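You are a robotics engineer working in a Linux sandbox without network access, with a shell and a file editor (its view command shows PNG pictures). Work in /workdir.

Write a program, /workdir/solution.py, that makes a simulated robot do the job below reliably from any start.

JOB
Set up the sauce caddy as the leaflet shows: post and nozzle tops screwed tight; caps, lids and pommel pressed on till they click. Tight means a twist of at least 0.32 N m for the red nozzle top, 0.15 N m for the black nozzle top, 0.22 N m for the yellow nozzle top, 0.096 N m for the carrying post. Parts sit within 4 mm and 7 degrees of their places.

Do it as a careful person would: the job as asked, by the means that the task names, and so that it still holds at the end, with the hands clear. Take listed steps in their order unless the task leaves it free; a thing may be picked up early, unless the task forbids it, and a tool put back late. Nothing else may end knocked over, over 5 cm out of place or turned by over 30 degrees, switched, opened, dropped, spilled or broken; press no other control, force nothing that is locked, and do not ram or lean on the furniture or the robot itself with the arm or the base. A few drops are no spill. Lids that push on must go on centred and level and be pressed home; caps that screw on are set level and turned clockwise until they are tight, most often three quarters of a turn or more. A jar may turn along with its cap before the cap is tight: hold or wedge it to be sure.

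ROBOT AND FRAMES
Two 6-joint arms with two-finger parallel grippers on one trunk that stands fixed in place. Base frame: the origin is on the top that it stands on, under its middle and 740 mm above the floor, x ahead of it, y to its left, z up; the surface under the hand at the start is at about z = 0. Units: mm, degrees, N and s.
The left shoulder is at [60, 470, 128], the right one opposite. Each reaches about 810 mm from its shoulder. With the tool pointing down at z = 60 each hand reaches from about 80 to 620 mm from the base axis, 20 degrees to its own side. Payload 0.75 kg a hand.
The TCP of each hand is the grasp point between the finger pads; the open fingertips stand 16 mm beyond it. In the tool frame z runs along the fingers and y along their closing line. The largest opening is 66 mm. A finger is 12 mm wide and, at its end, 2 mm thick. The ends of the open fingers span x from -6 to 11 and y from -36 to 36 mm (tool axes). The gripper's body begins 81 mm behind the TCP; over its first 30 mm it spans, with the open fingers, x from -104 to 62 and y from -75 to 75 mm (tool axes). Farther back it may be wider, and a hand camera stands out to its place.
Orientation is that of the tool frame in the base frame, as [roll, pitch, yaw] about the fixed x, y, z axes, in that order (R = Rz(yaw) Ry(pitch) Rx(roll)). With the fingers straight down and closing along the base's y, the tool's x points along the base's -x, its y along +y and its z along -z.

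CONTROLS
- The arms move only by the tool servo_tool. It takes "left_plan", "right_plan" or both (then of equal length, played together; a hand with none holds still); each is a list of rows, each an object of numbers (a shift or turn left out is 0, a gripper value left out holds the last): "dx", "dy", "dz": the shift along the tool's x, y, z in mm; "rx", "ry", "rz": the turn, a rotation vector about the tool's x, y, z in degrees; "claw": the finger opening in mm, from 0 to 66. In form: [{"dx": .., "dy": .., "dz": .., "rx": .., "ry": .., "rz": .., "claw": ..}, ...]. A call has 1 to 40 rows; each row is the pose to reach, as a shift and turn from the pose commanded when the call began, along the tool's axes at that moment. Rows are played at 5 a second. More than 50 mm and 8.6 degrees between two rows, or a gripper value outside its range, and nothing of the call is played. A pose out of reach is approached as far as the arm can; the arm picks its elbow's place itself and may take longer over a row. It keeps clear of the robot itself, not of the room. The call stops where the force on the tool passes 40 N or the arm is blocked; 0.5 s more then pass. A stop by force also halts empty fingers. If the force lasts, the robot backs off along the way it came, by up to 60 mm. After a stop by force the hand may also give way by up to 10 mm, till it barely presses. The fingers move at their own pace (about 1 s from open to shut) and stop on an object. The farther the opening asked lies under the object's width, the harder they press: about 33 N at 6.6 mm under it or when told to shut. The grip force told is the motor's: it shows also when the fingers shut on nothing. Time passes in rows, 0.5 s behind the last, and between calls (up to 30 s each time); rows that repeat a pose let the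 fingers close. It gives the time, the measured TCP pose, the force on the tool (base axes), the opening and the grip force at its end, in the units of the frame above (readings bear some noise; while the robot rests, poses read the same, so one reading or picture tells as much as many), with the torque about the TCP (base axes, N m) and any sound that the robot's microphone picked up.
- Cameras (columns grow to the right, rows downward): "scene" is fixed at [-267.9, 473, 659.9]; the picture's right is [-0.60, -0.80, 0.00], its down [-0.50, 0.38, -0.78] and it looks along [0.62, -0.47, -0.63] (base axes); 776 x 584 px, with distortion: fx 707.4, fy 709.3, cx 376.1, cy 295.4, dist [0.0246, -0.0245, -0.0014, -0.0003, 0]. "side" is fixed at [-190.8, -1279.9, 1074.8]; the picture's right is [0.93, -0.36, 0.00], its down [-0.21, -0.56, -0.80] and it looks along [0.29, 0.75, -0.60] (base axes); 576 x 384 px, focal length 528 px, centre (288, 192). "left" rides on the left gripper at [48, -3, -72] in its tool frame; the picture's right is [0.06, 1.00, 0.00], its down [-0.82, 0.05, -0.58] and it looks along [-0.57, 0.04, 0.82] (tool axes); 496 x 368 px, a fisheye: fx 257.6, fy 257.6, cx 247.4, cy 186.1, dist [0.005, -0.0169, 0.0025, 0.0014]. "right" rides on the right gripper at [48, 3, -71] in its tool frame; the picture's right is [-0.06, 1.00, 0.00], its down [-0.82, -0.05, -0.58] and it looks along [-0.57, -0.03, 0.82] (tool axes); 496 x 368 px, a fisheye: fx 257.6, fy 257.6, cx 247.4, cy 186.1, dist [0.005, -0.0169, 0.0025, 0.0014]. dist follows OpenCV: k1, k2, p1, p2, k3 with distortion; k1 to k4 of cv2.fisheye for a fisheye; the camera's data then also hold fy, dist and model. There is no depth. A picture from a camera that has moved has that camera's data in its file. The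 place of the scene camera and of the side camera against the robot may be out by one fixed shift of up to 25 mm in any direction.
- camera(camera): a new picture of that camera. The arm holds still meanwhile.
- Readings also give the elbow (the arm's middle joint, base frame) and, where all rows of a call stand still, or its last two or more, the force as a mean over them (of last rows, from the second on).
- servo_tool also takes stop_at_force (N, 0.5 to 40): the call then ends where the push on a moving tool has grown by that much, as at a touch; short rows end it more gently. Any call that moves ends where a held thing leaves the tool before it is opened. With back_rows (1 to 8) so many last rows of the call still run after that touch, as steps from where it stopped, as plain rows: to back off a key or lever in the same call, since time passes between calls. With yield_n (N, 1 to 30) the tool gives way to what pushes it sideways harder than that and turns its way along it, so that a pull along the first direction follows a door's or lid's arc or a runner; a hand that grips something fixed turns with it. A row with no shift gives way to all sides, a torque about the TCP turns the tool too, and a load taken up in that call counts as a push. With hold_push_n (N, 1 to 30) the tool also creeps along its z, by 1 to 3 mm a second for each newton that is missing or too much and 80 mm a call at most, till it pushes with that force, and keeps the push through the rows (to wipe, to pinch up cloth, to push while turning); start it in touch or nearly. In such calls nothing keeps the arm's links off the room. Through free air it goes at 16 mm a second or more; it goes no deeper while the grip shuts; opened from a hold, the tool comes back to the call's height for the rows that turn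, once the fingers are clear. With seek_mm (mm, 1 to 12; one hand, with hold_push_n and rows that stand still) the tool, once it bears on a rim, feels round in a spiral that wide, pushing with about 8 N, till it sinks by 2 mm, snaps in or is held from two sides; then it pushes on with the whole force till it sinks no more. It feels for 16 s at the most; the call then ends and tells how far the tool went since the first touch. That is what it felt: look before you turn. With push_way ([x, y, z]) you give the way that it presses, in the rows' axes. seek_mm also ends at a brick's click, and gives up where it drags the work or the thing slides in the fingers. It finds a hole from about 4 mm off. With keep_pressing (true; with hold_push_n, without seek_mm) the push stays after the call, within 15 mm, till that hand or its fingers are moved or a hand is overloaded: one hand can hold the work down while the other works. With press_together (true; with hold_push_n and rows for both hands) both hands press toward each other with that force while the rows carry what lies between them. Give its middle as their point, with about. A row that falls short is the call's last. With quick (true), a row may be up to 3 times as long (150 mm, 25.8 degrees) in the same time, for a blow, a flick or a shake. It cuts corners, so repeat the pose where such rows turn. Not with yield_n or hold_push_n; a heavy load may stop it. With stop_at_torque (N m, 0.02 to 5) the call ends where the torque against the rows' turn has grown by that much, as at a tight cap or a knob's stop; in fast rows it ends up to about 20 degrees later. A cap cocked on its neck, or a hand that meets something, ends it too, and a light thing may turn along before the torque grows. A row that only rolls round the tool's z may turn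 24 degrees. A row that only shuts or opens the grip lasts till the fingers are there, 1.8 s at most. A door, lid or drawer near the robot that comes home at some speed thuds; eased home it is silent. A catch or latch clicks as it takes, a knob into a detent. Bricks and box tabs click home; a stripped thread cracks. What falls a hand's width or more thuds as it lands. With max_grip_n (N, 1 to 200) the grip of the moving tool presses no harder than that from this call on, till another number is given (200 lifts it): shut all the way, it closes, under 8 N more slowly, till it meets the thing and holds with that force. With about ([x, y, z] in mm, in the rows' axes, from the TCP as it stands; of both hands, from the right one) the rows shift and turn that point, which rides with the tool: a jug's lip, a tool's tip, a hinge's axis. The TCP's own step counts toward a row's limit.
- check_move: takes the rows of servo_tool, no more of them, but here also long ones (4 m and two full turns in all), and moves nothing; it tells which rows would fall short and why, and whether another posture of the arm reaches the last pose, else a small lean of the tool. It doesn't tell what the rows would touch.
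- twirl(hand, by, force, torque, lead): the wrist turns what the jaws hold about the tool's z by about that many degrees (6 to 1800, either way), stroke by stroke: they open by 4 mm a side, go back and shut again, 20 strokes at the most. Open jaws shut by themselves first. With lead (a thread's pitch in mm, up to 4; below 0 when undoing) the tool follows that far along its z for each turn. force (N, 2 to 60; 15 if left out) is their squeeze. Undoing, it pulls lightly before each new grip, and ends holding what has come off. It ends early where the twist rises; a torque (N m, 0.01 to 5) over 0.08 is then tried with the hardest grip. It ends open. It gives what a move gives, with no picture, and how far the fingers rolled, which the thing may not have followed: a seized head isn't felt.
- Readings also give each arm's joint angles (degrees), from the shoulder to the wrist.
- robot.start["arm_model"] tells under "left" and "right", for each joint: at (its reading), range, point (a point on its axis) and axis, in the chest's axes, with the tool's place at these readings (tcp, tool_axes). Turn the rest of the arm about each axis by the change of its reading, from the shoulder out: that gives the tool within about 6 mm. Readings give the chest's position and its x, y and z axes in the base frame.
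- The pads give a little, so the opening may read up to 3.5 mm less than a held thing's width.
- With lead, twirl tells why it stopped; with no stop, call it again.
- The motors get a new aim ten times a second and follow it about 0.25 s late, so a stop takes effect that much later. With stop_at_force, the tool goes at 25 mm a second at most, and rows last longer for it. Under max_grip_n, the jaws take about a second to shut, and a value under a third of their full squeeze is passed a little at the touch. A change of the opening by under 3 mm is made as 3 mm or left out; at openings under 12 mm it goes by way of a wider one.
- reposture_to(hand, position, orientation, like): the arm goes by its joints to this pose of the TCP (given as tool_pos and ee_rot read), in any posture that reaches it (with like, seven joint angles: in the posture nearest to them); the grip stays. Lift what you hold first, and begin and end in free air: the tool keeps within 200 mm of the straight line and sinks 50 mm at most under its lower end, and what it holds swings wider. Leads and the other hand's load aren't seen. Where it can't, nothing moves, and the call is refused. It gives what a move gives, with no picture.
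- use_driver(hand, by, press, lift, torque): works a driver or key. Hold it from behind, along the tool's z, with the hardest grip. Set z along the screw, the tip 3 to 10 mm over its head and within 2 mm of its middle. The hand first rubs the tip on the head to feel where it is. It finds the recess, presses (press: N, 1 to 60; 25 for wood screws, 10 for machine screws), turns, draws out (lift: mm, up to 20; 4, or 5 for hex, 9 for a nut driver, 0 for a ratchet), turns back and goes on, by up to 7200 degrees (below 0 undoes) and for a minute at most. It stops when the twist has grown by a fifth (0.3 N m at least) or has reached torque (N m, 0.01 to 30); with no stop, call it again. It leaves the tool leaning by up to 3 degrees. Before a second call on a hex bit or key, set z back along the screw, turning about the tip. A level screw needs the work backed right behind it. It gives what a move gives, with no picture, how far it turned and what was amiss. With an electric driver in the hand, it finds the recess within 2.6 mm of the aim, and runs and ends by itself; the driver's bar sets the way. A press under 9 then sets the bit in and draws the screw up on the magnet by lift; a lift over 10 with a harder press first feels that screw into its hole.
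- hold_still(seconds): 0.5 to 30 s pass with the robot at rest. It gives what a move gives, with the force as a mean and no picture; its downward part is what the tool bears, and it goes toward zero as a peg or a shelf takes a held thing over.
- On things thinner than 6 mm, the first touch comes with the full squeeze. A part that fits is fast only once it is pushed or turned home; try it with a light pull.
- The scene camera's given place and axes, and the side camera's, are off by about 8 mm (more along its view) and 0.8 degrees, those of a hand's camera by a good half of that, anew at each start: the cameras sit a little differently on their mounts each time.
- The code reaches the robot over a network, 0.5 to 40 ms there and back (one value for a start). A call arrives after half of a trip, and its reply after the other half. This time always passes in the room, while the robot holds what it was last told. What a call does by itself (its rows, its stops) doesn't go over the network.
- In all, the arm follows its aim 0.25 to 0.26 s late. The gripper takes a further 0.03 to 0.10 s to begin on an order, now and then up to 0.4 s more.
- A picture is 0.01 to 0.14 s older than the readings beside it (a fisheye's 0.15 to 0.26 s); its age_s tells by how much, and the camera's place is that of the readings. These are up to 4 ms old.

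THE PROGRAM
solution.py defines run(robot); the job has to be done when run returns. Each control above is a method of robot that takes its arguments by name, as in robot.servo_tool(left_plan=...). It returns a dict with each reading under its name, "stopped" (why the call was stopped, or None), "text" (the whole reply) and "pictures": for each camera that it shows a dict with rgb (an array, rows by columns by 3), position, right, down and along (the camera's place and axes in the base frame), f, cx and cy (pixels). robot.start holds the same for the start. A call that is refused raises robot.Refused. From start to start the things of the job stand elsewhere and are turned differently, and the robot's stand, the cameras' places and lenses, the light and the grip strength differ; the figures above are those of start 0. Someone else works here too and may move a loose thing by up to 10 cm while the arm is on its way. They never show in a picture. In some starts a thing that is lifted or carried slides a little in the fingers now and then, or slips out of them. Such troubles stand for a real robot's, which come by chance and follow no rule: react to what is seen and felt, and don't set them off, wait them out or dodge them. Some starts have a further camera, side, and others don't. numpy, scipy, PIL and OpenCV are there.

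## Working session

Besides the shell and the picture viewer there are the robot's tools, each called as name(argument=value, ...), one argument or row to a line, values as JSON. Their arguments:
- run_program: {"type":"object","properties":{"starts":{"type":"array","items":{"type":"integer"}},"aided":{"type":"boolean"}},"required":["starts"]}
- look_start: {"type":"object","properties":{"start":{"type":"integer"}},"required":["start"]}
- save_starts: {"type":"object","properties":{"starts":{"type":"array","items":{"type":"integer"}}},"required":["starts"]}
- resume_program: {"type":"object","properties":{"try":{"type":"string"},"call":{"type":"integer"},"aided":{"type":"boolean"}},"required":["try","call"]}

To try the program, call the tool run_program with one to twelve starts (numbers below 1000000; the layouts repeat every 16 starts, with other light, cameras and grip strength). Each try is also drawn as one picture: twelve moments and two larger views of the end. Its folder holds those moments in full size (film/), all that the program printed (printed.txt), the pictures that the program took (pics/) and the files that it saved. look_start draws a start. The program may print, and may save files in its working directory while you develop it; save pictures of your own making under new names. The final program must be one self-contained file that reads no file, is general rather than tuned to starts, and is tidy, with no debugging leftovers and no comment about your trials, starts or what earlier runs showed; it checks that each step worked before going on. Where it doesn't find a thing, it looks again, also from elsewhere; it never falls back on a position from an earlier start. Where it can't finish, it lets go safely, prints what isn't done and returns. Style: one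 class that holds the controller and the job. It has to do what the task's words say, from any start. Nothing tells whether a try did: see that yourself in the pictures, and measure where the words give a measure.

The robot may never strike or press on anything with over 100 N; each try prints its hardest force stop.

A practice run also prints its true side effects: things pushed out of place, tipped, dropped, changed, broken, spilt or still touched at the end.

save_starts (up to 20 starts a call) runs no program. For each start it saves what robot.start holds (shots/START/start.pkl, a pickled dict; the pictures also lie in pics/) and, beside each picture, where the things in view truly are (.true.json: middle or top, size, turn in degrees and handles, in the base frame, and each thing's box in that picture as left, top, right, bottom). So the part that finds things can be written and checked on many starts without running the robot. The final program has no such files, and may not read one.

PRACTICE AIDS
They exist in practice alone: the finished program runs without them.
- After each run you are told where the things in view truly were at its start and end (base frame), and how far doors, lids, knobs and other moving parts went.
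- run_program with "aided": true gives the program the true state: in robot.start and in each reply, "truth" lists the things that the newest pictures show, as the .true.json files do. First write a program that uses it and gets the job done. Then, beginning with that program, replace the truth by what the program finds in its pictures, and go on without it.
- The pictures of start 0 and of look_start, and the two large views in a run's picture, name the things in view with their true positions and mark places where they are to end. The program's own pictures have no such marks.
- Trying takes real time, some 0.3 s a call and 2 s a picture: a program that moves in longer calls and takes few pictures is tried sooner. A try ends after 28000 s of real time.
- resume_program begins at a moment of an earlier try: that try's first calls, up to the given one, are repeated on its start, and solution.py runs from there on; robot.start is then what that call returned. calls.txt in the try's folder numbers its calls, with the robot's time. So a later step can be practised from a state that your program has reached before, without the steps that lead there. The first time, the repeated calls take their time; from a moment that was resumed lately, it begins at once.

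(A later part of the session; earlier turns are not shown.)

View /workdir/shots/0/pics/000_scene.png

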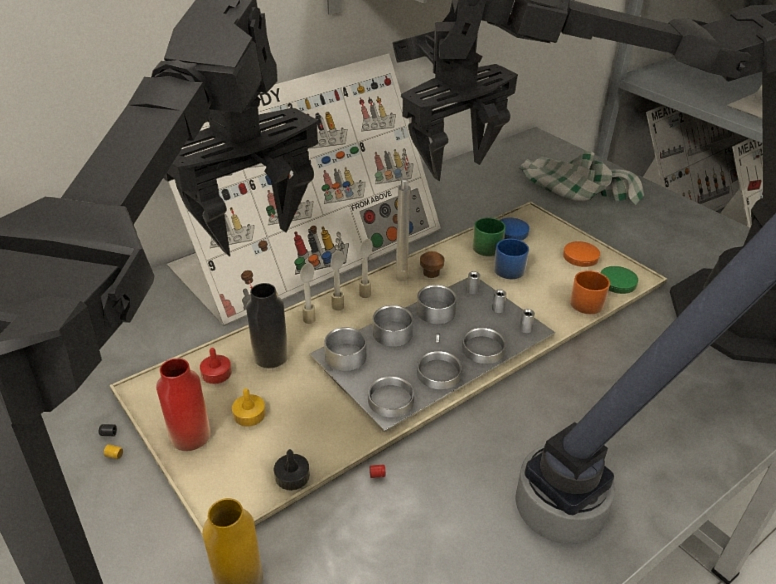

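```bash
cd /workdir; mkdir -p tmp; python3 -c "
import cv2, numpy as np
for g in range(4):
    ims=[cv2.imread(f'shots/{i}/pics/000_scene.png') for i in range(g*4,g*4+4)]
    print([i.shape for i in ims])
    m=np.vstack([np.hstack(ims[:2]),np.hstack(ims[2:])])
    cv2.imwrite(f'tmp/sc{g}.png',m)
"; python3 -c "
import json
for i in range(16):
    print('start',i)
    d={}
    for c in ['scene','left','right','side']:
        try: t=json.load(open(f'shots/{i}/pics/000_{c}.true.json'))
        except: continue
        for x in t['things']: d[(x['name'],tuple(x['centre']))]=x
    for k in sorted(d): x=d[k]; print('  ',x['name'],x['centre'],x['size'],x['yaw'],x['tilt'],x['foot_top_z'], {a:b for a,b in x.items() if a not in ('name','centre','size','yaw','tilt','foot_top_z','box')})
"
```

```text
[(584, 776, 3), (584, 776, 3), (584, 776, 3), (584, 776, 3)]
[(584, 776, 3), (584, 776, 3), (584, 776, 3), (584, 776, 3)]
[(584, 776, 3), (584, 776, 3), (584, 776, 3), (584, 776, 3)]
[(584, 776, 3), (584, 776, 3), (584, 776, 3), (584, 776, 3)]
start 0
   black nozzle top [205.0, 224.0, 31.0] [40.0, 40.0, 44.0] 33.0 0 [9.0, 53.0] {}
   black squeeze bottle [392.0, 144.0, 66.0] [48.0, 48.0, 114.0] 97.0 0 [9.0, 123.0] {}
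   black tip cap [398.0, 368.0, 7.0] [14.0, 14.0, 18.0] -128.0 90 [0.0, 14.0] {}
   blue relish pot [341.0, -260.0, 31.0] [50.0, 49.0, 44.0] -5.0 0 [9.0, 53.0] {}
   green pot lid [219.0, -373.0, 15.0] [57.0, 57.0, 12.0] -177.0 0 [9.0, 21.0] {}
   green relish pot [407.0, -275.0, 31.0] [50.0, 49.0, 44.0] -90.0 0 [9.0, 53.0] {}
   orange relish pot [212.0, -292.0, 31.0] [50.0, 49.0, 44.0] -44.0 0 [9.0, 53.0] {}
   red nozzle top [407.0, 218.0, 31.0] [40.0, 40.0, 44.0] -90.0 0 [9.0, 53.0] {}
   red squeeze bottle [328.0, 292.0, 66.0] [48.0, 48.0, 114.0] -123.0 0 [9.0, 123.0] {}
   red tip cap [154.0, 141.0, 7.0] [14.0, 14.0, 18.0] 59.0 90 [0.0, 14.0] {}
   relish spoon [427.0, -40.0, 60.0] [23.0, 8.0, 101.0] -90.0 0 [9.0, 110.0] {}
   relish spoon [427.0, 10.0, 60.0] [23.0, 8.0, 101.0] -90.0 0 [9.0, 110.0] {}
   relish spoon [427.0, 60.0, 60.0] [23.0, 8.0, 101.0] -90.0 0 [9.0, 110.0] {}
   yellow nozzle top [317.0, 218.0, 31.0] [40.0, 40.0, 44.0] -90.0 0 [9.0, 53.0] {}
   yellow squeeze bottle [133.0, 331.0, 57.0] [48.0, 48.0, 114.0] -159.0 0 [0.0, 114.0] {}
   yellow tip cap [362.0, 375.0, 7.0] [14.0, 14.0, 18.0] 38.0 90 [0.0, 14.0] {}
start 1
   black nozzle top [109.0, 347.0, 22.0] [40.0, 40.0, 44.0] -60.0 0 [0.0, 44.0] {}
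   black squeeze bottle [397.0, 240.0, 66.0] [48.0, 48.0, 114.0] 70.0 0 [9.0, 123.0] {}
   black tip cap [423.0, 114.0, 16.0] [14.0, 14.0, 18.0] 13.0 90 [9.0, 23.0] {}
   blue relish pot [317.0, -275.0, 31.0] [50.0, 49.0, 44.0] -90.0 0 [9.0, 53.0] {}
   green pot lid [227.0, -375.0, 15.0] [57.0, 57.0, 12.0] -90.0 0 [9.0, 21.0] {}
   green relish pot [407.0, -275.0, 31.0] [50.0, 49.0, 44.0] -90.0 0 [9.0, 53.0] {}
   orange relish pot [219.0, -283.0, 31.0] [50.0, 49.0, 44.0] -68.0 0 [9.0, 53.0] {}
   red nozzle top [319.0, 408.0, 22.0] [40.0, 40.0, 44.0] -179.0 0 [0.0, 44.0] {}
   red squeeze bottle [482.0, 394.0, 57.0] [48.0, 48.0, 114.0] -78.0 0 [0.0, 114.0] {}
   red tip cap [296.0, 174.0, 16.0] [14.0, 14.0, 18.0] -54.0 90 [9.0, 23.0] {}
   relish spoon [427.0, -40.0, 60.0] [23.0, 8.0, 101.0] -90.0 0 [9.0, 110.0] {}
   relish spoon [427.0, 10.0, 60.0] [23.0, 8.0, 101.0] -90.0 0 [9.0, 110.0] {}
   relish spoon [427.0, 60.0, 60.0] [23.0, 8.0, 101.0] -90.0 0 [9.0, 110.0] {}
   yellow nozzle top [317.0, 218.0, 31.0] [40.0, 40.0, 44.0] -90.0 0 [9.0, 53.0] {}
   yellow squeeze bottle [227.0, 295.0, 66.0] [48.0, 48.0, 114.0] -90.0 0 [9.0, 123.0] {}
   yellow tip cap [353.0, 126.0, 16.0] [14.0, 14.0, 18.0] 113.0 90 [9.0, 23.0] {}
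start 2
   black nozzle top [17.0, 196.0, 22.0] [40.0, 40.0, 44.0] 119.0 0 [0.0, 44.0] {}
   black squeeze bottle [407.0, 295.0, 66.0] [48.0, 48.0, 114.0] -90.0 0 [9.0, 123.0] {}
   black tip cap [337.0, 237.0, 16.0] [14.0, 14.0, 18.0] -51.0 90 [9.0, 23.0] {}
   blue relish pot [307.0, -279.0, 31.0] [50.0, 49.0, 44.0] 85.0 0 [9.0, 53.0] {}
   green pot lid [269.0, -470.0, 6.0] [57.0, 57.0, 12.0] -6.0 0 [0.0, 12.0] {}
   green relish pot [407.0, -275.0, 31.0] [50.0, 49.0, 44.0] -90.0 0 [9.0, 53.0] {}
   orange relish pot [206.0, -275.0, 31.0] [50.0, 49.0, 44.0] -29.0 0 [9.0, 53.0] {}
   red nozzle top [471.0, 391.0, 22.0] [40.0, 40.0, 44.0] -168.0 0 [0.0, 44.0] {}
   red squeeze bottle [317.0, 295.0, 66.0] [48.0, 48.0, 114.0] -90.0 0 [9.0, 123.0] {}
   red tip cap [135.0, 124.0, 7.0] [14.0, 14.0, 18.0] -67.0 90 [0.0, 14.0] {}
   relish spoon [427.0, -40.0, 60.0] [23.0, 8.0, 101.0] -90.0 0 [9.0, 110.0] {}
   relish spoon [427.0, 10.0, 60.0] [23.0, 8.0, 101.0] -90.0 0 [9.0, 110.0] {}
   relish spoon [427.0, 60.0, 60.0] [23.0, 8.0, 101.0] -90.0 0 [9.0, 110.0] {}
   yellow nozzle top [391.0, 146.0, 31.0] [40.0, 40.0, 44.0] -31.0 0 [9.0, 53.0] {}
   yellow squeeze bottle [227.0, 295.0, 66.0] [48.0, 48.0, 114.0] -90.0 0 [9.0, 123.0] {}
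   yellow tip cap [355.0, 365.0, 7.0] [14.0, 14.0, 18.0] 19.0 90 [0.0, 14.0] {}
start 3
   black nozzle top [132.0, 224.0, 22.0] [40.0, 40.0, 44.0] 100.0 0 [0.0, 44.0] {}
   black squeeze bottle [411.0, 390.0, 57.0] [48.0, 48.0, 114.0] 178.0 0 [0.0, 114.0] {}
   black tip cap [419.0, 109.0, 16.0] [14.0, 14.0, 18.0] -55.0 90 [9.0, 23.0] {}
   blue relish pot [304.0, -305.0, 31.0] [50.0, 49.0, 44.0] 79.0 0 [9.0, 53.0] {}
   green pot lid [212.0, -388.0, 15.0] [57.0, 57.0, 12.0] -62.0 0 [9.0, 21.0] {}
   green relish pot [438.0, -296.0, 31.0] [50.0, 49.0, 44.0] -137.0 0 [9.0, 53.0] {}
   orange relish pot [230.0, -250.0, 31.0] [50.0, 49.0, 44.0] -111.0 0 [9.0, 53.0] {}
   red nozzle top [407.0, 218.0, 31.0] [40.0, 40.0, 44.0] -90.0 0 [9.0, 53.0] {}
   red squeeze bottle [338.0, 280.0, 66.0] [48.0, 48.0, 114.0] -161.0 0 [9.0, 123.0] {}
   red tip cap [199.0, 141.0, 16.0] [14.0, 14.0, 18.0] -91.0 90 [9.0, 23.0] {}
   relish spoon [427.0, -40.0, 60.0] [23.0, 8.0, 101.0] -90.0 0 [9.0, 110.0] {}
   relish spoon [427.0, 10.0, 60.0] [23.0, 8.0, 101.0] -90.0 0 [9.0, 110.0] {}
   relish spoon [427.0, 60.0, 60.0] [23.0, 8.0, 101.0] -90.0 0 [9.0, 110.0] {}
   yellow nozzle top [349.0, 384.0, 22.0] [40.0, 40.0, 44.0] -96.0 0 [0.0, 44.0] {}
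   yellow squeeze bottle [171.0, 373.0, 57.0] [48.0, 48.0, 114.0] 17.0 0 [0.0, 114.0] {}
   yellow tip cap [400.0, -21.0, 16.0] [14.0, 14.0, 18.0] 20.0 90 [9.0, 23.0] {}
start 4
   black nozzle top [207.0, 239.0, 31.0] [40.0, 40.0, 44.0] -56.0 0 [9.0, 53.0] {}
   black squeeze bottle [407.0, 295.0, 66.0] [48.0, 48.0, 114.0] -90.0 0 [9.0, 123.0] {}
   black tip cap [419.0, 130.0, 16.0] [14.0, 14.0, 18.0] 92.0 90 [9.0, 23.0] {}
   blue relish pot [298.0, -287.0, 31.0] [50.0, 49.0, 44.0] 21.0 0 [9.0, 53.0] {}
   green pot lid [227.0, -375.0, 15.0] [57.0, 57.0, 12.0] -90.0 0 [9.0, 21.0] {}
   green relish pot [385.0, -294.0, 31.0] [50.0, 49.0, 44.0] 19.0 0 [9.0, 53.0] {}
   orange relish pot [209.0, -277.0, 31.0] [50.0, 49.0, 44.0] 119.0 0 [9.0, 53.0] {}
   red nozzle top [381.0, 209.0, 31.0] [40.0, 40.0, 44.0] 64.0 0 [9.0, 53.0] {}
   red squeeze bottle [456.0, 384.0, 57.0] [48.0, 48.0, 114.0] 64.0 0 [0.0, 114.0] {}
   red tip cap [193.0, 155.0, 16.0] [14.0, 14.0, 18.0] 167.0 90 [9.0, 23.0] {}
   relish spoon [427.0, -40.0, 60.0] [23.0, 8.0, 101.0] -90.0 0 [9.0, 110.0] {}
   relish spoon [427.0, 10.0, 60.0] [23.0, 8.0, 101.0] -90.0 0 [9.0, 110.0] {}
   relish spoon [427.0, 60.0, 60.0] [23.0, 8.0, 101.0] -90.0 0 [9.0, 110.0] {}
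   yellow nozzle top [317.0, 218.0, 31.0] [40.0, 40.0, 44.0] -90.0 0 [9.0, 53.0] {}
   yellow squeeze bottle [223.0, 368.0, 57.0] [48.0, 48.0, 114.0] 129.0 0 [0.0, 114.0] {}
   yellow tip cap [438.0, 176.0, 16.0] [14.0, 14.0, 18.0] 1.0 90 [9.0, 23.0] {}
start 5
   black nozzle top [277.0, 168.0, 31.0] [40.0, 40.0, 44.0] -90.0 0 [9.0, 53.0] {}
   black squeeze bottle [437.0, 213.0, 66.0] [48.0, 48.0, 114.0] 178.0 0 [9.0, 123.0] {}
   black tip cap [373.0, 327.0, 7.0] [14.0, 14.0, 18.0] -118.0 90 [0.0, 14.0] {}
   blue relish pot [367.0, -325.0, 31.0] [50.0, 49.0, 44.0] -90.0 0 [9.0, 53.0] {}
   green pot lid [277.0, -425.0, 15.0] [57.0, 57.0, 12.0] -90.0 0 [9.0, 21.0] {}
   green relish pot [457.0, -325.0, 31.0] [50.0, 49.0, 44.0] -90.0 0 [9.0, 53.0] {}
   orange relish pot [277.0, -325.0, 31.0] [50.0, 49.0, 44.0] -90.0 0 [9.0, 53.0] {}
   red nozzle top [422.0, 148.0, 31.0] [40.0, 40.0, 44.0] -90.0 0 [9.0, 53.0] {}
   red squeeze bottle [466.0, 82.0, 66.0] [48.0, 48.0, 114.0] 5.0 0 [9.0, 123.0] {}
   red tip cap [207.0, 126.0, 7.0] [14.0, 14.0, 18.0] 1.0 90 [0.0, 14.0] {}
   relish spoon [477.0, -90.0, 60.0] [23.0, 8.0, 101.0] -90.0 0 [9.0, 110.0] {}
   relish spoon [477.0, -40.0, 60.0] [23.0, 8.0, 101.0] -90.0 0 [9.0, 110.0] {}
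   relish spoon [477.0, 10.0, 60.0] [23.0, 8.0, 101.0] -90.0 0 [9.0, 110.0] {}
   yellow nozzle top [367.0, 168.0, 31.0] [40.0, 40.0, 44.0] -90.0 0 [9.0, 53.0] {}
   yellow squeeze bottle [148.0, 287.0, 57.0] [48.0, 48.0, 114.0] 16.0 0 [0.0, 114.0] {}
   yellow tip cap [489.0, 145.0, 16.0] [14.0, 14.0, 18.0] 84.0 90 [9.0, 23.0] {}
start 6
   black nozzle top [265.0, 373.0, 22.0] [40.0, 40.0, 44.0] 116.0 0 [0.0, 44.0] {}
   black squeeze bottle [443.0, 389.0, 57.0] [48.0, 48.0, 114.0] 23.0 0 [0.0, 114.0] {}
   black tip cap [436.0, 18.0, 16.0] [14.0, 14.0, 18.0] -103.0 90 [7.0, 25.0] {}
   blue relish pot [367.0, -275.0, 31.0] [50.0, 49.0, 44.0] -90.0 0 [9.0, 53.0] {}
   green pot lid [198.0, -424.0, 6.0] [57.0, 57.0, 12.0] -3.0 0 [0.0, 12.0] {}
   green relish pot [449.0, -280.0, 31.0] [50.0, 49.0, 44.0] 158.0 0 [9.0, 53.0] {}
   orange relish pot [277.0, -275.0, 31.0] [50.0, 49.0, 44.0] -90.0 0 [9.0, 53.0] {}
   red nozzle top [455.0, 285.0, 31.0] [40.0, 40.0, 44.0] -124.0 0 [9.0, 53.0] {}
   red squeeze bottle [464.0, 210.0, 66.0] [48.0, 48.0, 114.0] -161.0 0 [9.0, 123.0] {}
   red tip cap [247.0, 138.0, 16.0] [14.0, 14.0, 18.0] 36.0 90 [8.0, 24.0] {}
   relish spoon [477.0, -40.0, 60.0] [23.0, 8.0, 101.0] -90.0 0 [9.0, 110.0] {}
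   relish spoon [477.0, 10.0, 60.0] [23.0, 8.0, 101.0] -90.0 0 [9.0, 110.0] {}
   relish spoon [477.0, 60.0, 60.0] [23.0, 8.0, 101.0] -90.0 0 [9.0, 110.0] {}
   yellow nozzle top [390.0, 235.0, 31.0] [40.0, 40.0, 44.0] -96.0 0 [9.0, 53.0] {}
   yellow squeeze bottle [168.0, 360.0, 57.0] [48.0, 48.0, 114.0] -119.0 0 [0.0, 114.0] {}
   yellow tip cap [482.0, 113.0, 16.0] [14.0, 14.0, 18.0] 134.0 90 [7.0, 25.0] {}
start 7
   black nozzle top [182.0, 422.0, 22.0] [40.0, 40.0, 44.0] -93.0 0 [0.0, 44.0] {}
   black squeeze bottle [425.0, 443.0, 57.0] [48.0, 48.0, 114.0] -120.0 0 [0.0, 114.0] {}
   black tip cap [290.0, 289.0, 16.0] [14.0, 14.0, 18.0] 125.0 90 [7.0, 25.0] {}
   blue relish pot [267.0, -225.0, 31.0] [50.0, 49.0, 44.0] -90.0 0 [9.0, 53.0] {}
   green pot lid [-36.0, -303.0, 6.0] [57.0, 57.0, 12.0] -173.0 0 [0.0, 12.0] {}
   green relish pot [357.0, -225.0, 31.0] [50.0, 49.0, 44.0] -90.0 0 [9.0, 53.0] {}
   orange relish pot [164.0, -204.0, 31.0] [50.0, 49.0, 44.0] -143.0 0 [9.0, 53.0] {}
   red nozzle top [330.0, 221.0, 31.0] [40.0, 40.0, 44.0] 174.0 0 [9.0, 53.0] {}
   red squeeze bottle [291.0, 338.0, 66.0] [48.0, 48.0, 114.0] -91.0 0 [9.0, 123.0] {}
   red tip cap [115.0, 153.0, 9.0] [14.0, 14.0, 18.0] -133.0 180 [0.0, 18.0] {}
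   relish spoon [377.0, 10.0, 60.0] [23.0, 8.0, 101.0] -90.0 0 [9.0, 110.0] {}
   relish spoon [377.0, 60.0, 60.0] [23.0, 8.0, 101.0] -90.0 0 [9.0, 110.0] {}
   relish spoon [377.0, 110.0, 60.0] [23.0, 8.0, 101.0] -90.0 0 [9.0, 110.0] {}
   yellow nozzle top [364.0, 327.0, 31.0] [40.0, 40.0, 44.0] -114.0 0 [9.0, 53.0] {}
   yellow squeeze bottle [78.0, 249.0, 57.0] [48.0, 48.0, 114.0] 150.0 0 [0.0, 114.0] {}
   yellow tip cap [404.0, 375.0, 16.0] [14.0, 14.0, 18.0] 152.0 90 [7.0, 25.0] {}
start 8
   black nozzle top [112.0, 280.0, 22.0] [40.0, 40.0, 44.0] -168.0 0 [0.0, 44.0] {}
   black squeeze bottle [458.0, 261.0, 66.0] [48.0, 48.0, 114.0] 0.0 0 [9.0, 123.0] {}
   black tip cap [482.0, 65.0, 16.0] [14.0, 14.0, 18.0] -45.0 90 [7.0, 25.0] {}
   blue relish pot [367.0, -325.0, 31.0] [50.0, 49.0, 44.0] -90.0 0 [9.0, 53.0] {}
   green pot lid [277.0, -425.0, 15.0] [57.0, 57.0, 12.0] -90.0 0 [9.0, 21.0] {}
   green relish pot [457.0, -325.0, 31.0] [50.0, 49.0, 44.0] -90.0 0 [9.0, 53.0] {}
   orange relish pot [268.0, -349.0, 31.0] [50.0, 49.0, 44.0] 170.0 0 [9.0, 53.0] {}
   red nozzle top [418.0, 341.0, 22.0] [40.0, 40.0, 44.0] -172.0 0 [0.0, 44.0] {}
   red squeeze bottle [510.0, 346.0, 57.0] [48.0, 48.0, 114.0] -141.0 0 [0.0, 114.0] {}
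   red tip cap [182.0, 30.0, 7.0] [14.0, 14.0, 18.0] -143.0 90 [0.0, 14.0] {}
   relish spoon [477.0, -90.0, 60.0] [23.0, 8.0, 101.0] -90.0 0 [9.0, 110.0] {}
   relish spoon [477.0, -40.0, 60.0] [23.0, 8.0, 101.0] -90.0 0 [9.0, 110.0] {}
   relish spoon [477.0, 10.0, 60.0] [23.0, 8.0, 101.0] -90.0 0 [9.0, 110.0] {}
   yellow nozzle top [383.0, 137.0, 31.0] [40.0, 40.0, 44.0] 104.0 0 [9.0, 53.0] {}
   yellow squeeze bottle [285.0, 197.0, 66.0] [48.0, 48.0, 114.0] -32.0 0 [9.0, 123.0] {}
   yellow tip cap [370.0, 259.0, 16.0] [14.0, 14.0, 18.0] 113.0 90 [7.0, 25.0] {}
start 9
   black nozzle top [224.0, 286.0, 31.0] [40.0, 40.0, 44.0] -91.0 0 [9.0, 53.0] {}
   black squeeze bottle [434.0, 445.0, 57.0] [48.0, 48.0, 114.0] -15.0 0 [0.0, 114.0] {}
   black tip cap [323.0, 411.0, 7.0] [14.0, 14.0, 18.0] -5.0 90 [0.0, 14.0] {}
   blue relish pot [323.0, -244.0, 31.0] [50.0, 49.0, 44.0] 83.0 0 [9.0, 53.0] {}
   green pot lid [225.0, -313.0, 15.0] [57.0, 57.0, 12.0] 52.0 0 [9.0, 21.0] {}
   green relish pot [407.0, -225.0, 31.0] [50.0, 49.0, 44.0] -90.0 0 [9.0, 53.0] {}
   orange relish pot [227.0, -225.0, 31.0] [50.0, 49.0, 44.0] -90.0 0 [9.0, 53.0] {}
   red nozzle top [401.0, 205.0, 31.0] [40.0, 40.0, 44.0] -17.0 0 [9.0, 53.0] {}
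   red squeeze bottle [408.0, 342.0, 66.0] [48.0, 48.0, 114.0] 178.0 0 [9.0, 123.0] {}
   red tip cap [146.0, 223.0, 7.0] [14.0, 14.0, 18.0] -85.0 90 [0.0, 14.0] {}
   relish spoon [427.0, 10.0, 60.0] [23.0, 8.0, 101.0] -90.0 0 [9.0, 110.0] {}
   relish spoon [427.0, 60.0, 60.0] [23.0, 8.0, 101.0] -90.0 0 [9.0, 110.0] {}
   relish spoon [427.0, 110.0, 60.0] [23.0, 8.0, 101.0] -90.0 0 [9.0, 110.0] {}
   yellow nozzle top [329.0, 221.0, 31.0] [40.0, 40.0, 44.0] -97.0 0 [9.0, 53.0] {}
   yellow squeeze bottle [89.0, 269.0, 57.0] [48.0, 48.0, 114.0] 154.0 0 [0.0, 114.0] {}
   yellow tip cap [453.0, 178.0, 16.0] [14.0, 14.0, 18.0] 174.0 90 [9.0, 23.0] {}
start 10
   black nozzle top [227.0, 218.0, 31.0] [40.0, 40.0, 44.0] -90.0 0 [9.0, 53.0] {}
   black squeeze bottle [431.0, 245.0, 66.0] [48.0, 48.0, 114.0] -123.0 0 [9.0, 123.0] {}
   black tip cap [315.0, 373.0, 7.0] [14.0, 14.0, 18.0] 158.0 90 [0.0, 14.0] {}
   blue relish pot [317.0, -275.0, 31.0] [50.0, 49.0, 44.0] -90.0 0 [9.0, 53.0] {}
   green pot lid [227.0, -392.0, 15.0] [57.0, 57.0, 12.0] -22.0 0 [9.0, 21.0] {}
   green relish pot [393.0, -280.0, 31.0] [50.0, 49.0, 44.0] -7.0 0 [9.0, 53.0] {}
   orange relish pot [227.0, -275.0, 31.0] [50.0, 49.0, 44.0] -90.0 0 [9.0, 53.0] {}
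   red nozzle top [345.0, 288.0, 31.0] [40.0, 40.0, 44.0] -80.0 0 [9.0, 53.0] {}
   red squeeze bottle [476.0, 393.0, 57.0] [48.0, 48.0, 114.0] -156.0 0 [0.0, 114.0] {}
   red tip cap [143.0, 49.0, 7.0] [14.0, 14.0, 18.0] 19.0 90 [0.0, 14.0] {}
   relish spoon [427.0, -40.0, 60.0] [23.0, 8.0, 101.0] -90.0 0 [9.0, 110.0] {}
   relish spoon [427.0, 10.0, 60.0] [23.0, 8.0, 101.0] -90.0 0 [9.0, 110.0] {}
   relish spoon [427.0, 60.0, 60.0] [23.0, 8.0, 101.0] -90.0 0 [9.0, 110.0] {}
   yellow nozzle top [317.0, 218.0, 31.0] [40.0, 40.0, 44.0] -90.0 0 [9.0, 53.0] {}
   yellow squeeze bottle [141.0, 250.0, 57.0] [48.0, 48.0, 114.0] 120.0 0 [0.0, 114.0] {}
   yellow tip cap [391.0, 172.0, 16.0] [14.0, 14.0, 18.0] -68.0 90 [9.0, 23.0] {}
start 11
   black nozzle top [256.0, 393.0, 31.0] [40.0, 40.0, 44.0] -68.0 0 [9.0, 53.0] {}
   black squeeze bottle [471.0, 478.0, 57.0] [48.0, 48.0, 114.0] 119.0 0 [0.0, 114.0] {}
   black tip cap [433.0, 379.0, 16.0] [14.0, 14.0, 18.0] -70.0 90 [9.0, 23.0] {}
   blue relish pot [317.0, -175.0, 31.0] [50.0, 49.0, 44.0] -90.0 0 [9.0, 53.0] {}
   green pot lid [45.0, -314.0, 6.0] [57.0, 57.0, 12.0] -86.0 0 [0.0, 12.0] {}
   green relish pot [412.0, -148.0, 31.0] [50.0, 49.0, 44.0] -79.0 0 [9.0, 53.0] {}
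   orange relish pot [227.0, -175.0, 31.0] [50.0, 49.0, 44.0] -90.0 0 [9.0, 53.0] {}
   red nozzle top [407.0, 318.0, 31.0] [40.0, 40.0, 44.0] -90.0 0 [9.0, 53.0] {}
   red squeeze bottle [368.0, 385.0, 66.0] [48.0, 48.0, 114.0] -143.0 0 [9.0, 123.0] {}
   red tip cap [206.0, 271.0, 16.0] [14.0, 14.0, 18.0] 56.0 90 [9.0, 23.0] {}
   relish spoon [427.0, 60.0, 60.0] [23.0, 8.0, 101.0] -90.0 0 [9.0, 110.0] {}
   relish spoon [427.0, 110.0, 60.0] [23.0, 8.0, 101.0] -90.0 0 [9.0, 110.0] {}
   relish spoon [427.0, 160.0, 60.0] [23.0, 8.0, 101.0] -90.0 0 [9.0, 110.0] {}
   yellow nozzle top [317.0, 318.0, 31.0] [40.0, 40.0, 44.0] -90.0 0 [9.0, 53.0] {}
   yellow squeeze bottle [100.0, 318.0, 57.0] [48.0, 48.0, 114.0] 86.0 0 [0.0, 114.0] {}
   yellow tip cap [333.0, 249.0, 16.0] [14.0, 14.0, 18.0] -164.0 90 [9.0, 23.0] {}
start 12
   black nozzle top [167.0, 357.0, 22.0] [40.0, 40.0, 44.0] -174.0 0 [0.0, 44.0] {}
   black squeeze bottle [436.0, 441.0, 57.0] [48.0, 48.0, 114.0] 146.0 0 [0.0, 114.0] {}
   black tip cap [410.0, 190.0, 16.0] [14.0, 14.0, 18.0] 5.0 90 [9.0, 23.0] {}
   blue relish pot [367.0, -225.0, 31.0] [50.0, 49.0, 44.0] -90.0 0 [9.0, 53.0] {}
   green pot lid [122.0, -330.0, 6.0] [57.0, 57.0, 12.0] 32.0 0 [0.0, 12.0] {}
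   green relish pot [457.0, -225.0, 31.0] [50.0, 49.0, 44.0] -90.0 0 [9.0, 53.0] {}
   orange relish pot [277.0, -225.0, 31.0] [50.0, 49.0, 44.0] -90.0 0 [9.0, 53.0] {}
   red nozzle top [371.0, 324.0, 31.0] [40.0, 40.0, 44.0] 96.0 0 [9.0, 53.0] {}
   red squeeze bottle [520.0, 445.0, 57.0] [48.0, 48.0, 114.0] -170.0 0 [0.0, 114.0] {}
   red tip cap [203.0, 192.0, 7.0] [14.0, 14.0, 18.0] 80.0 90 [0.0, 14.0] {}
   relish spoon [477.0, 10.0, 60.0] [23.0, 8.0, 101.0] -90.0 0 [9.0, 110.0] {}
   relish spoon [477.0, 60.0, 60.0] [23.0, 8.0, 101.0] -90.0 0 [9.0, 110.0] {}
   relish spoon [477.0, 110.0, 60.0] [23.0, 8.0, 101.0] -90.0 0 [9.0, 110.0] {}
   yellow nozzle top [390.0, 264.0, 31.0] [40.0, 40.0, 44.0] -3.0 0 [9.0, 53.0] {}
   yellow squeeze bottle [165.0, 248.0, 57.0] [48.0, 48.0, 114.0] -111.0 0 [0.0, 114.0] {}
   yellow tip cap [365.0, 424.0, 7.0] [14.0, 14.0, 18.0] 75.0 90 [0.0, 14.0] {}
start 13
   black nozzle top [256.0, 231.0, 31.0] [40.0, 40.0, 44.0] 156.0 0 [9.0, 53.0] {}
   black squeeze bottle [375.0, 409.0, 57.0] [48.0, 48.0, 114.0] 0.0 0 [0.0, 114.0] {}
   black tip cap [479.0, 363.0, 7.0] [14.0, 14.0, 18.0] -78.0 90 [0.0, 14.0] {}
   blue relish pot [363.0, -283.0, 31.0] [50.0, 49.0, 44.0] -58.0 0 [9.0, 53.0] {}
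   green pot lid [241.0, -389.0, 15.0] [57.0, 57.0, 12.0] -90.0 0 [9.0, 21.0] {}
   green relish pot [451.0, -307.0, 31.0] [50.0, 49.0, 44.0] 15.0 0 [9.0, 53.0] {}
   orange relish pot [241.0, -289.0, 31.0] [50.0, 49.0, 44.0] -90.0 0 [9.0, 53.0] {}
   red nozzle top [393.0, 223.0, 31.0] [40.0, 40.0, 44.0] 71.0 0 [9.0, 53.0] {}
   red squeeze bottle [422.0, 294.0, 66.0] [48.0, 48.0, 114.0] -103.0 0 [9.0, 123.0] {}
   red tip cap [273.0, 124.0, 16.0] [14.0, 14.0, 18.0] -71.0 90 [9.0, 23.0] {}
   relish spoon [441.0, -54.0, 60.0] [23.0, 8.0, 101.0] -90.0 0 [9.0, 110.0] {}
   relish spoon [441.0, -4.0, 60.0] [23.0, 8.0, 101.0] -90.0 0 [9.0, 110.0] {}
   relish spoon [441.0, 46.0, 60.0] [23.0, 8.0, 101.0] -90.0 0 [9.0, 110.0] {}
   yellow nozzle top [331.0, 204.0, 31.0] [40.0, 40.0, 44.0] -90.0 0 [9.0, 53.0] {}
   yellow squeeze bottle [100.0, 335.0, 57.0] [48.0, 48.0, 114.0] 103.0 0 [0.0, 114.0] {}
   yellow tip cap [415.0, 81.0, 16.0] [14.0, 14.0, 18.0] 93.0 90 [9.0, 23.0] {}
start 14
   black nozzle top [60.0, 296.0, 22.0] [40.0, 40.0, 44.0] -117.0 0 [0.0, 44.0] {}
   black squeeze bottle [453.0, 428.0, 57.0] [48.0, 48.0, 114.0] 37.0 0 [0.0, 114.0] {}
   black tip cap [326.0, 443.0, 7.0] [14.0, 14.0, 18.0] -121.0 90 [0.0, 14.0] {}
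   blue relish pot [351.0, -234.0, 31.0] [50.0, 49.0, 44.0] -152.0 0 [9.0, 53.0] {}
   green pot lid [257.0, -453.0, 6.0] [57.0, 57.0, 12.0] -77.0 0 [0.0, 12.0] {}
   green relish pot [437.0, -223.0, 31.0] [50.0, 49.0, 44.0] 125.0 0 [9.0, 53.0] {}
   orange relish pot [215.0, -291.0, 31.0] [50.0, 49.0, 44.0] 82.0 0 [9.0, 53.0] {}
   red nozzle top [428.0, 338.0, 31.0] [40.0, 40.0, 44.0] -129.0 0 [9.0, 53.0] {}
   red squeeze bottle [414.0, 217.0, 66.0] [48.0, 48.0, 114.0] 127.0 0 [9.0, 123.0] {}
   red tip cap [193.0, 216.0, 16.0] [14.0, 14.0, 18.0] 105.0 90 [9.0, 23.0] {}
   relish spoon [427.0, 10.0, 60.0] [23.0, 8.0, 101.0] -90.0 0 [9.0, 110.0] {}
   relish spoon [427.0, 60.0, 60.0] [23.0, 8.0, 101.0] -90.0 0 [9.0, 110.0] {}
   relish spoon [427.0, 110.0, 60.0] [23.0, 8.0, 101.0] -90.0 0 [9.0, 110.0] {}
   yellow nozzle top [317.0, 268.0, 31.0] [40.0, 40.0, 44.0] -90.0 0 [9.0, 53.0] {}
   yellow squeeze bottle [232.0, 272.0, 66.0] [48.0, 48.0, 114.0] -94.0 0 [9.0, 123.0] {}
   yellow tip cap [341.0, 179.0, 16.0] [14.0, 14.0, 18.0] 53.0 90 [9.0, 23.0] {}
start 15
   black nozzle top [93.0, 335.0, 22.0] [40.0, 40.0, 44.0] -147.0 0 [0.0, 44.0] {}
   black squeeze bottle [264.0, 439.0, 57.0] [48.0, 48.0, 114.0] 99.0 0 [0.0, 114.0] {}
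   black tip cap [335.0, 143.0, 16.0] [14.0, 14.0, 18.0] 40.0 90 [9.0, 23.0] {}
   blue relish pot [285.0, -203.0, 31.0] [50.0, 49.0, 44.0] -36.0 0 [9.0, 53.0] {}
   green pot lid [177.0, -325.0, 15.0] [57.0, 57.0, 12.0] -90.0 0 [9.0, 21.0] {}
   green relish pot [357.0, -225.0, 31.0] [50.0, 49.0, 44.0] -90.0 0 [9.0, 53.0] {}
   orange relish pot [162.0, -226.0, 31.0] [50.0, 49.0, 44.0] -109.0 0 [9.0, 53.0] {}
   red nozzle top [364.0, 358.0, 31.0] [40.0, 40.0, 44.0] -95.0 0 [9.0, 53.0] {}
   red squeeze bottle [388.0, 270.0, 66.0] [48.0, 48.0, 114.0] 125.0 0 [9.0, 123.0] {}
   red tip cap [172.0, 220.0, 16.0] [14.0, 14.0, 18.0] 126.0 90 [9.0, 23.0] {}
   relish spoon [377.0, 10.0, 60.0] [23.0, 8.0, 101.0] -90.0 0 [9.0, 110.0] {}
   relish spoon [377.0, 60.0, 60.0] [23.0, 8.0, 101.0] -90.0 0 [9.0, 110.0] {}
   relish spoon [377.0, 110.0, 60.0] [23.0, 8.0, 101.0] -90.0 0 [9.0, 110.0] {}
   yellow nozzle top [272.0, 242.0, 31.0] [40.0, 40.0, 44.0] -33.0 0 [9.0, 53.0] {}
   yellow squeeze bottle [182.0, 295.0, 66.0] [48.0, 48.0, 114.0] 161.0 0 [9.0, 123.0] {}
   yellow tip cap [369.0, 156.0, 16.0] [14.0, 14.0, 18.0] 171.0 90 [9.0, 23.0] {}
```

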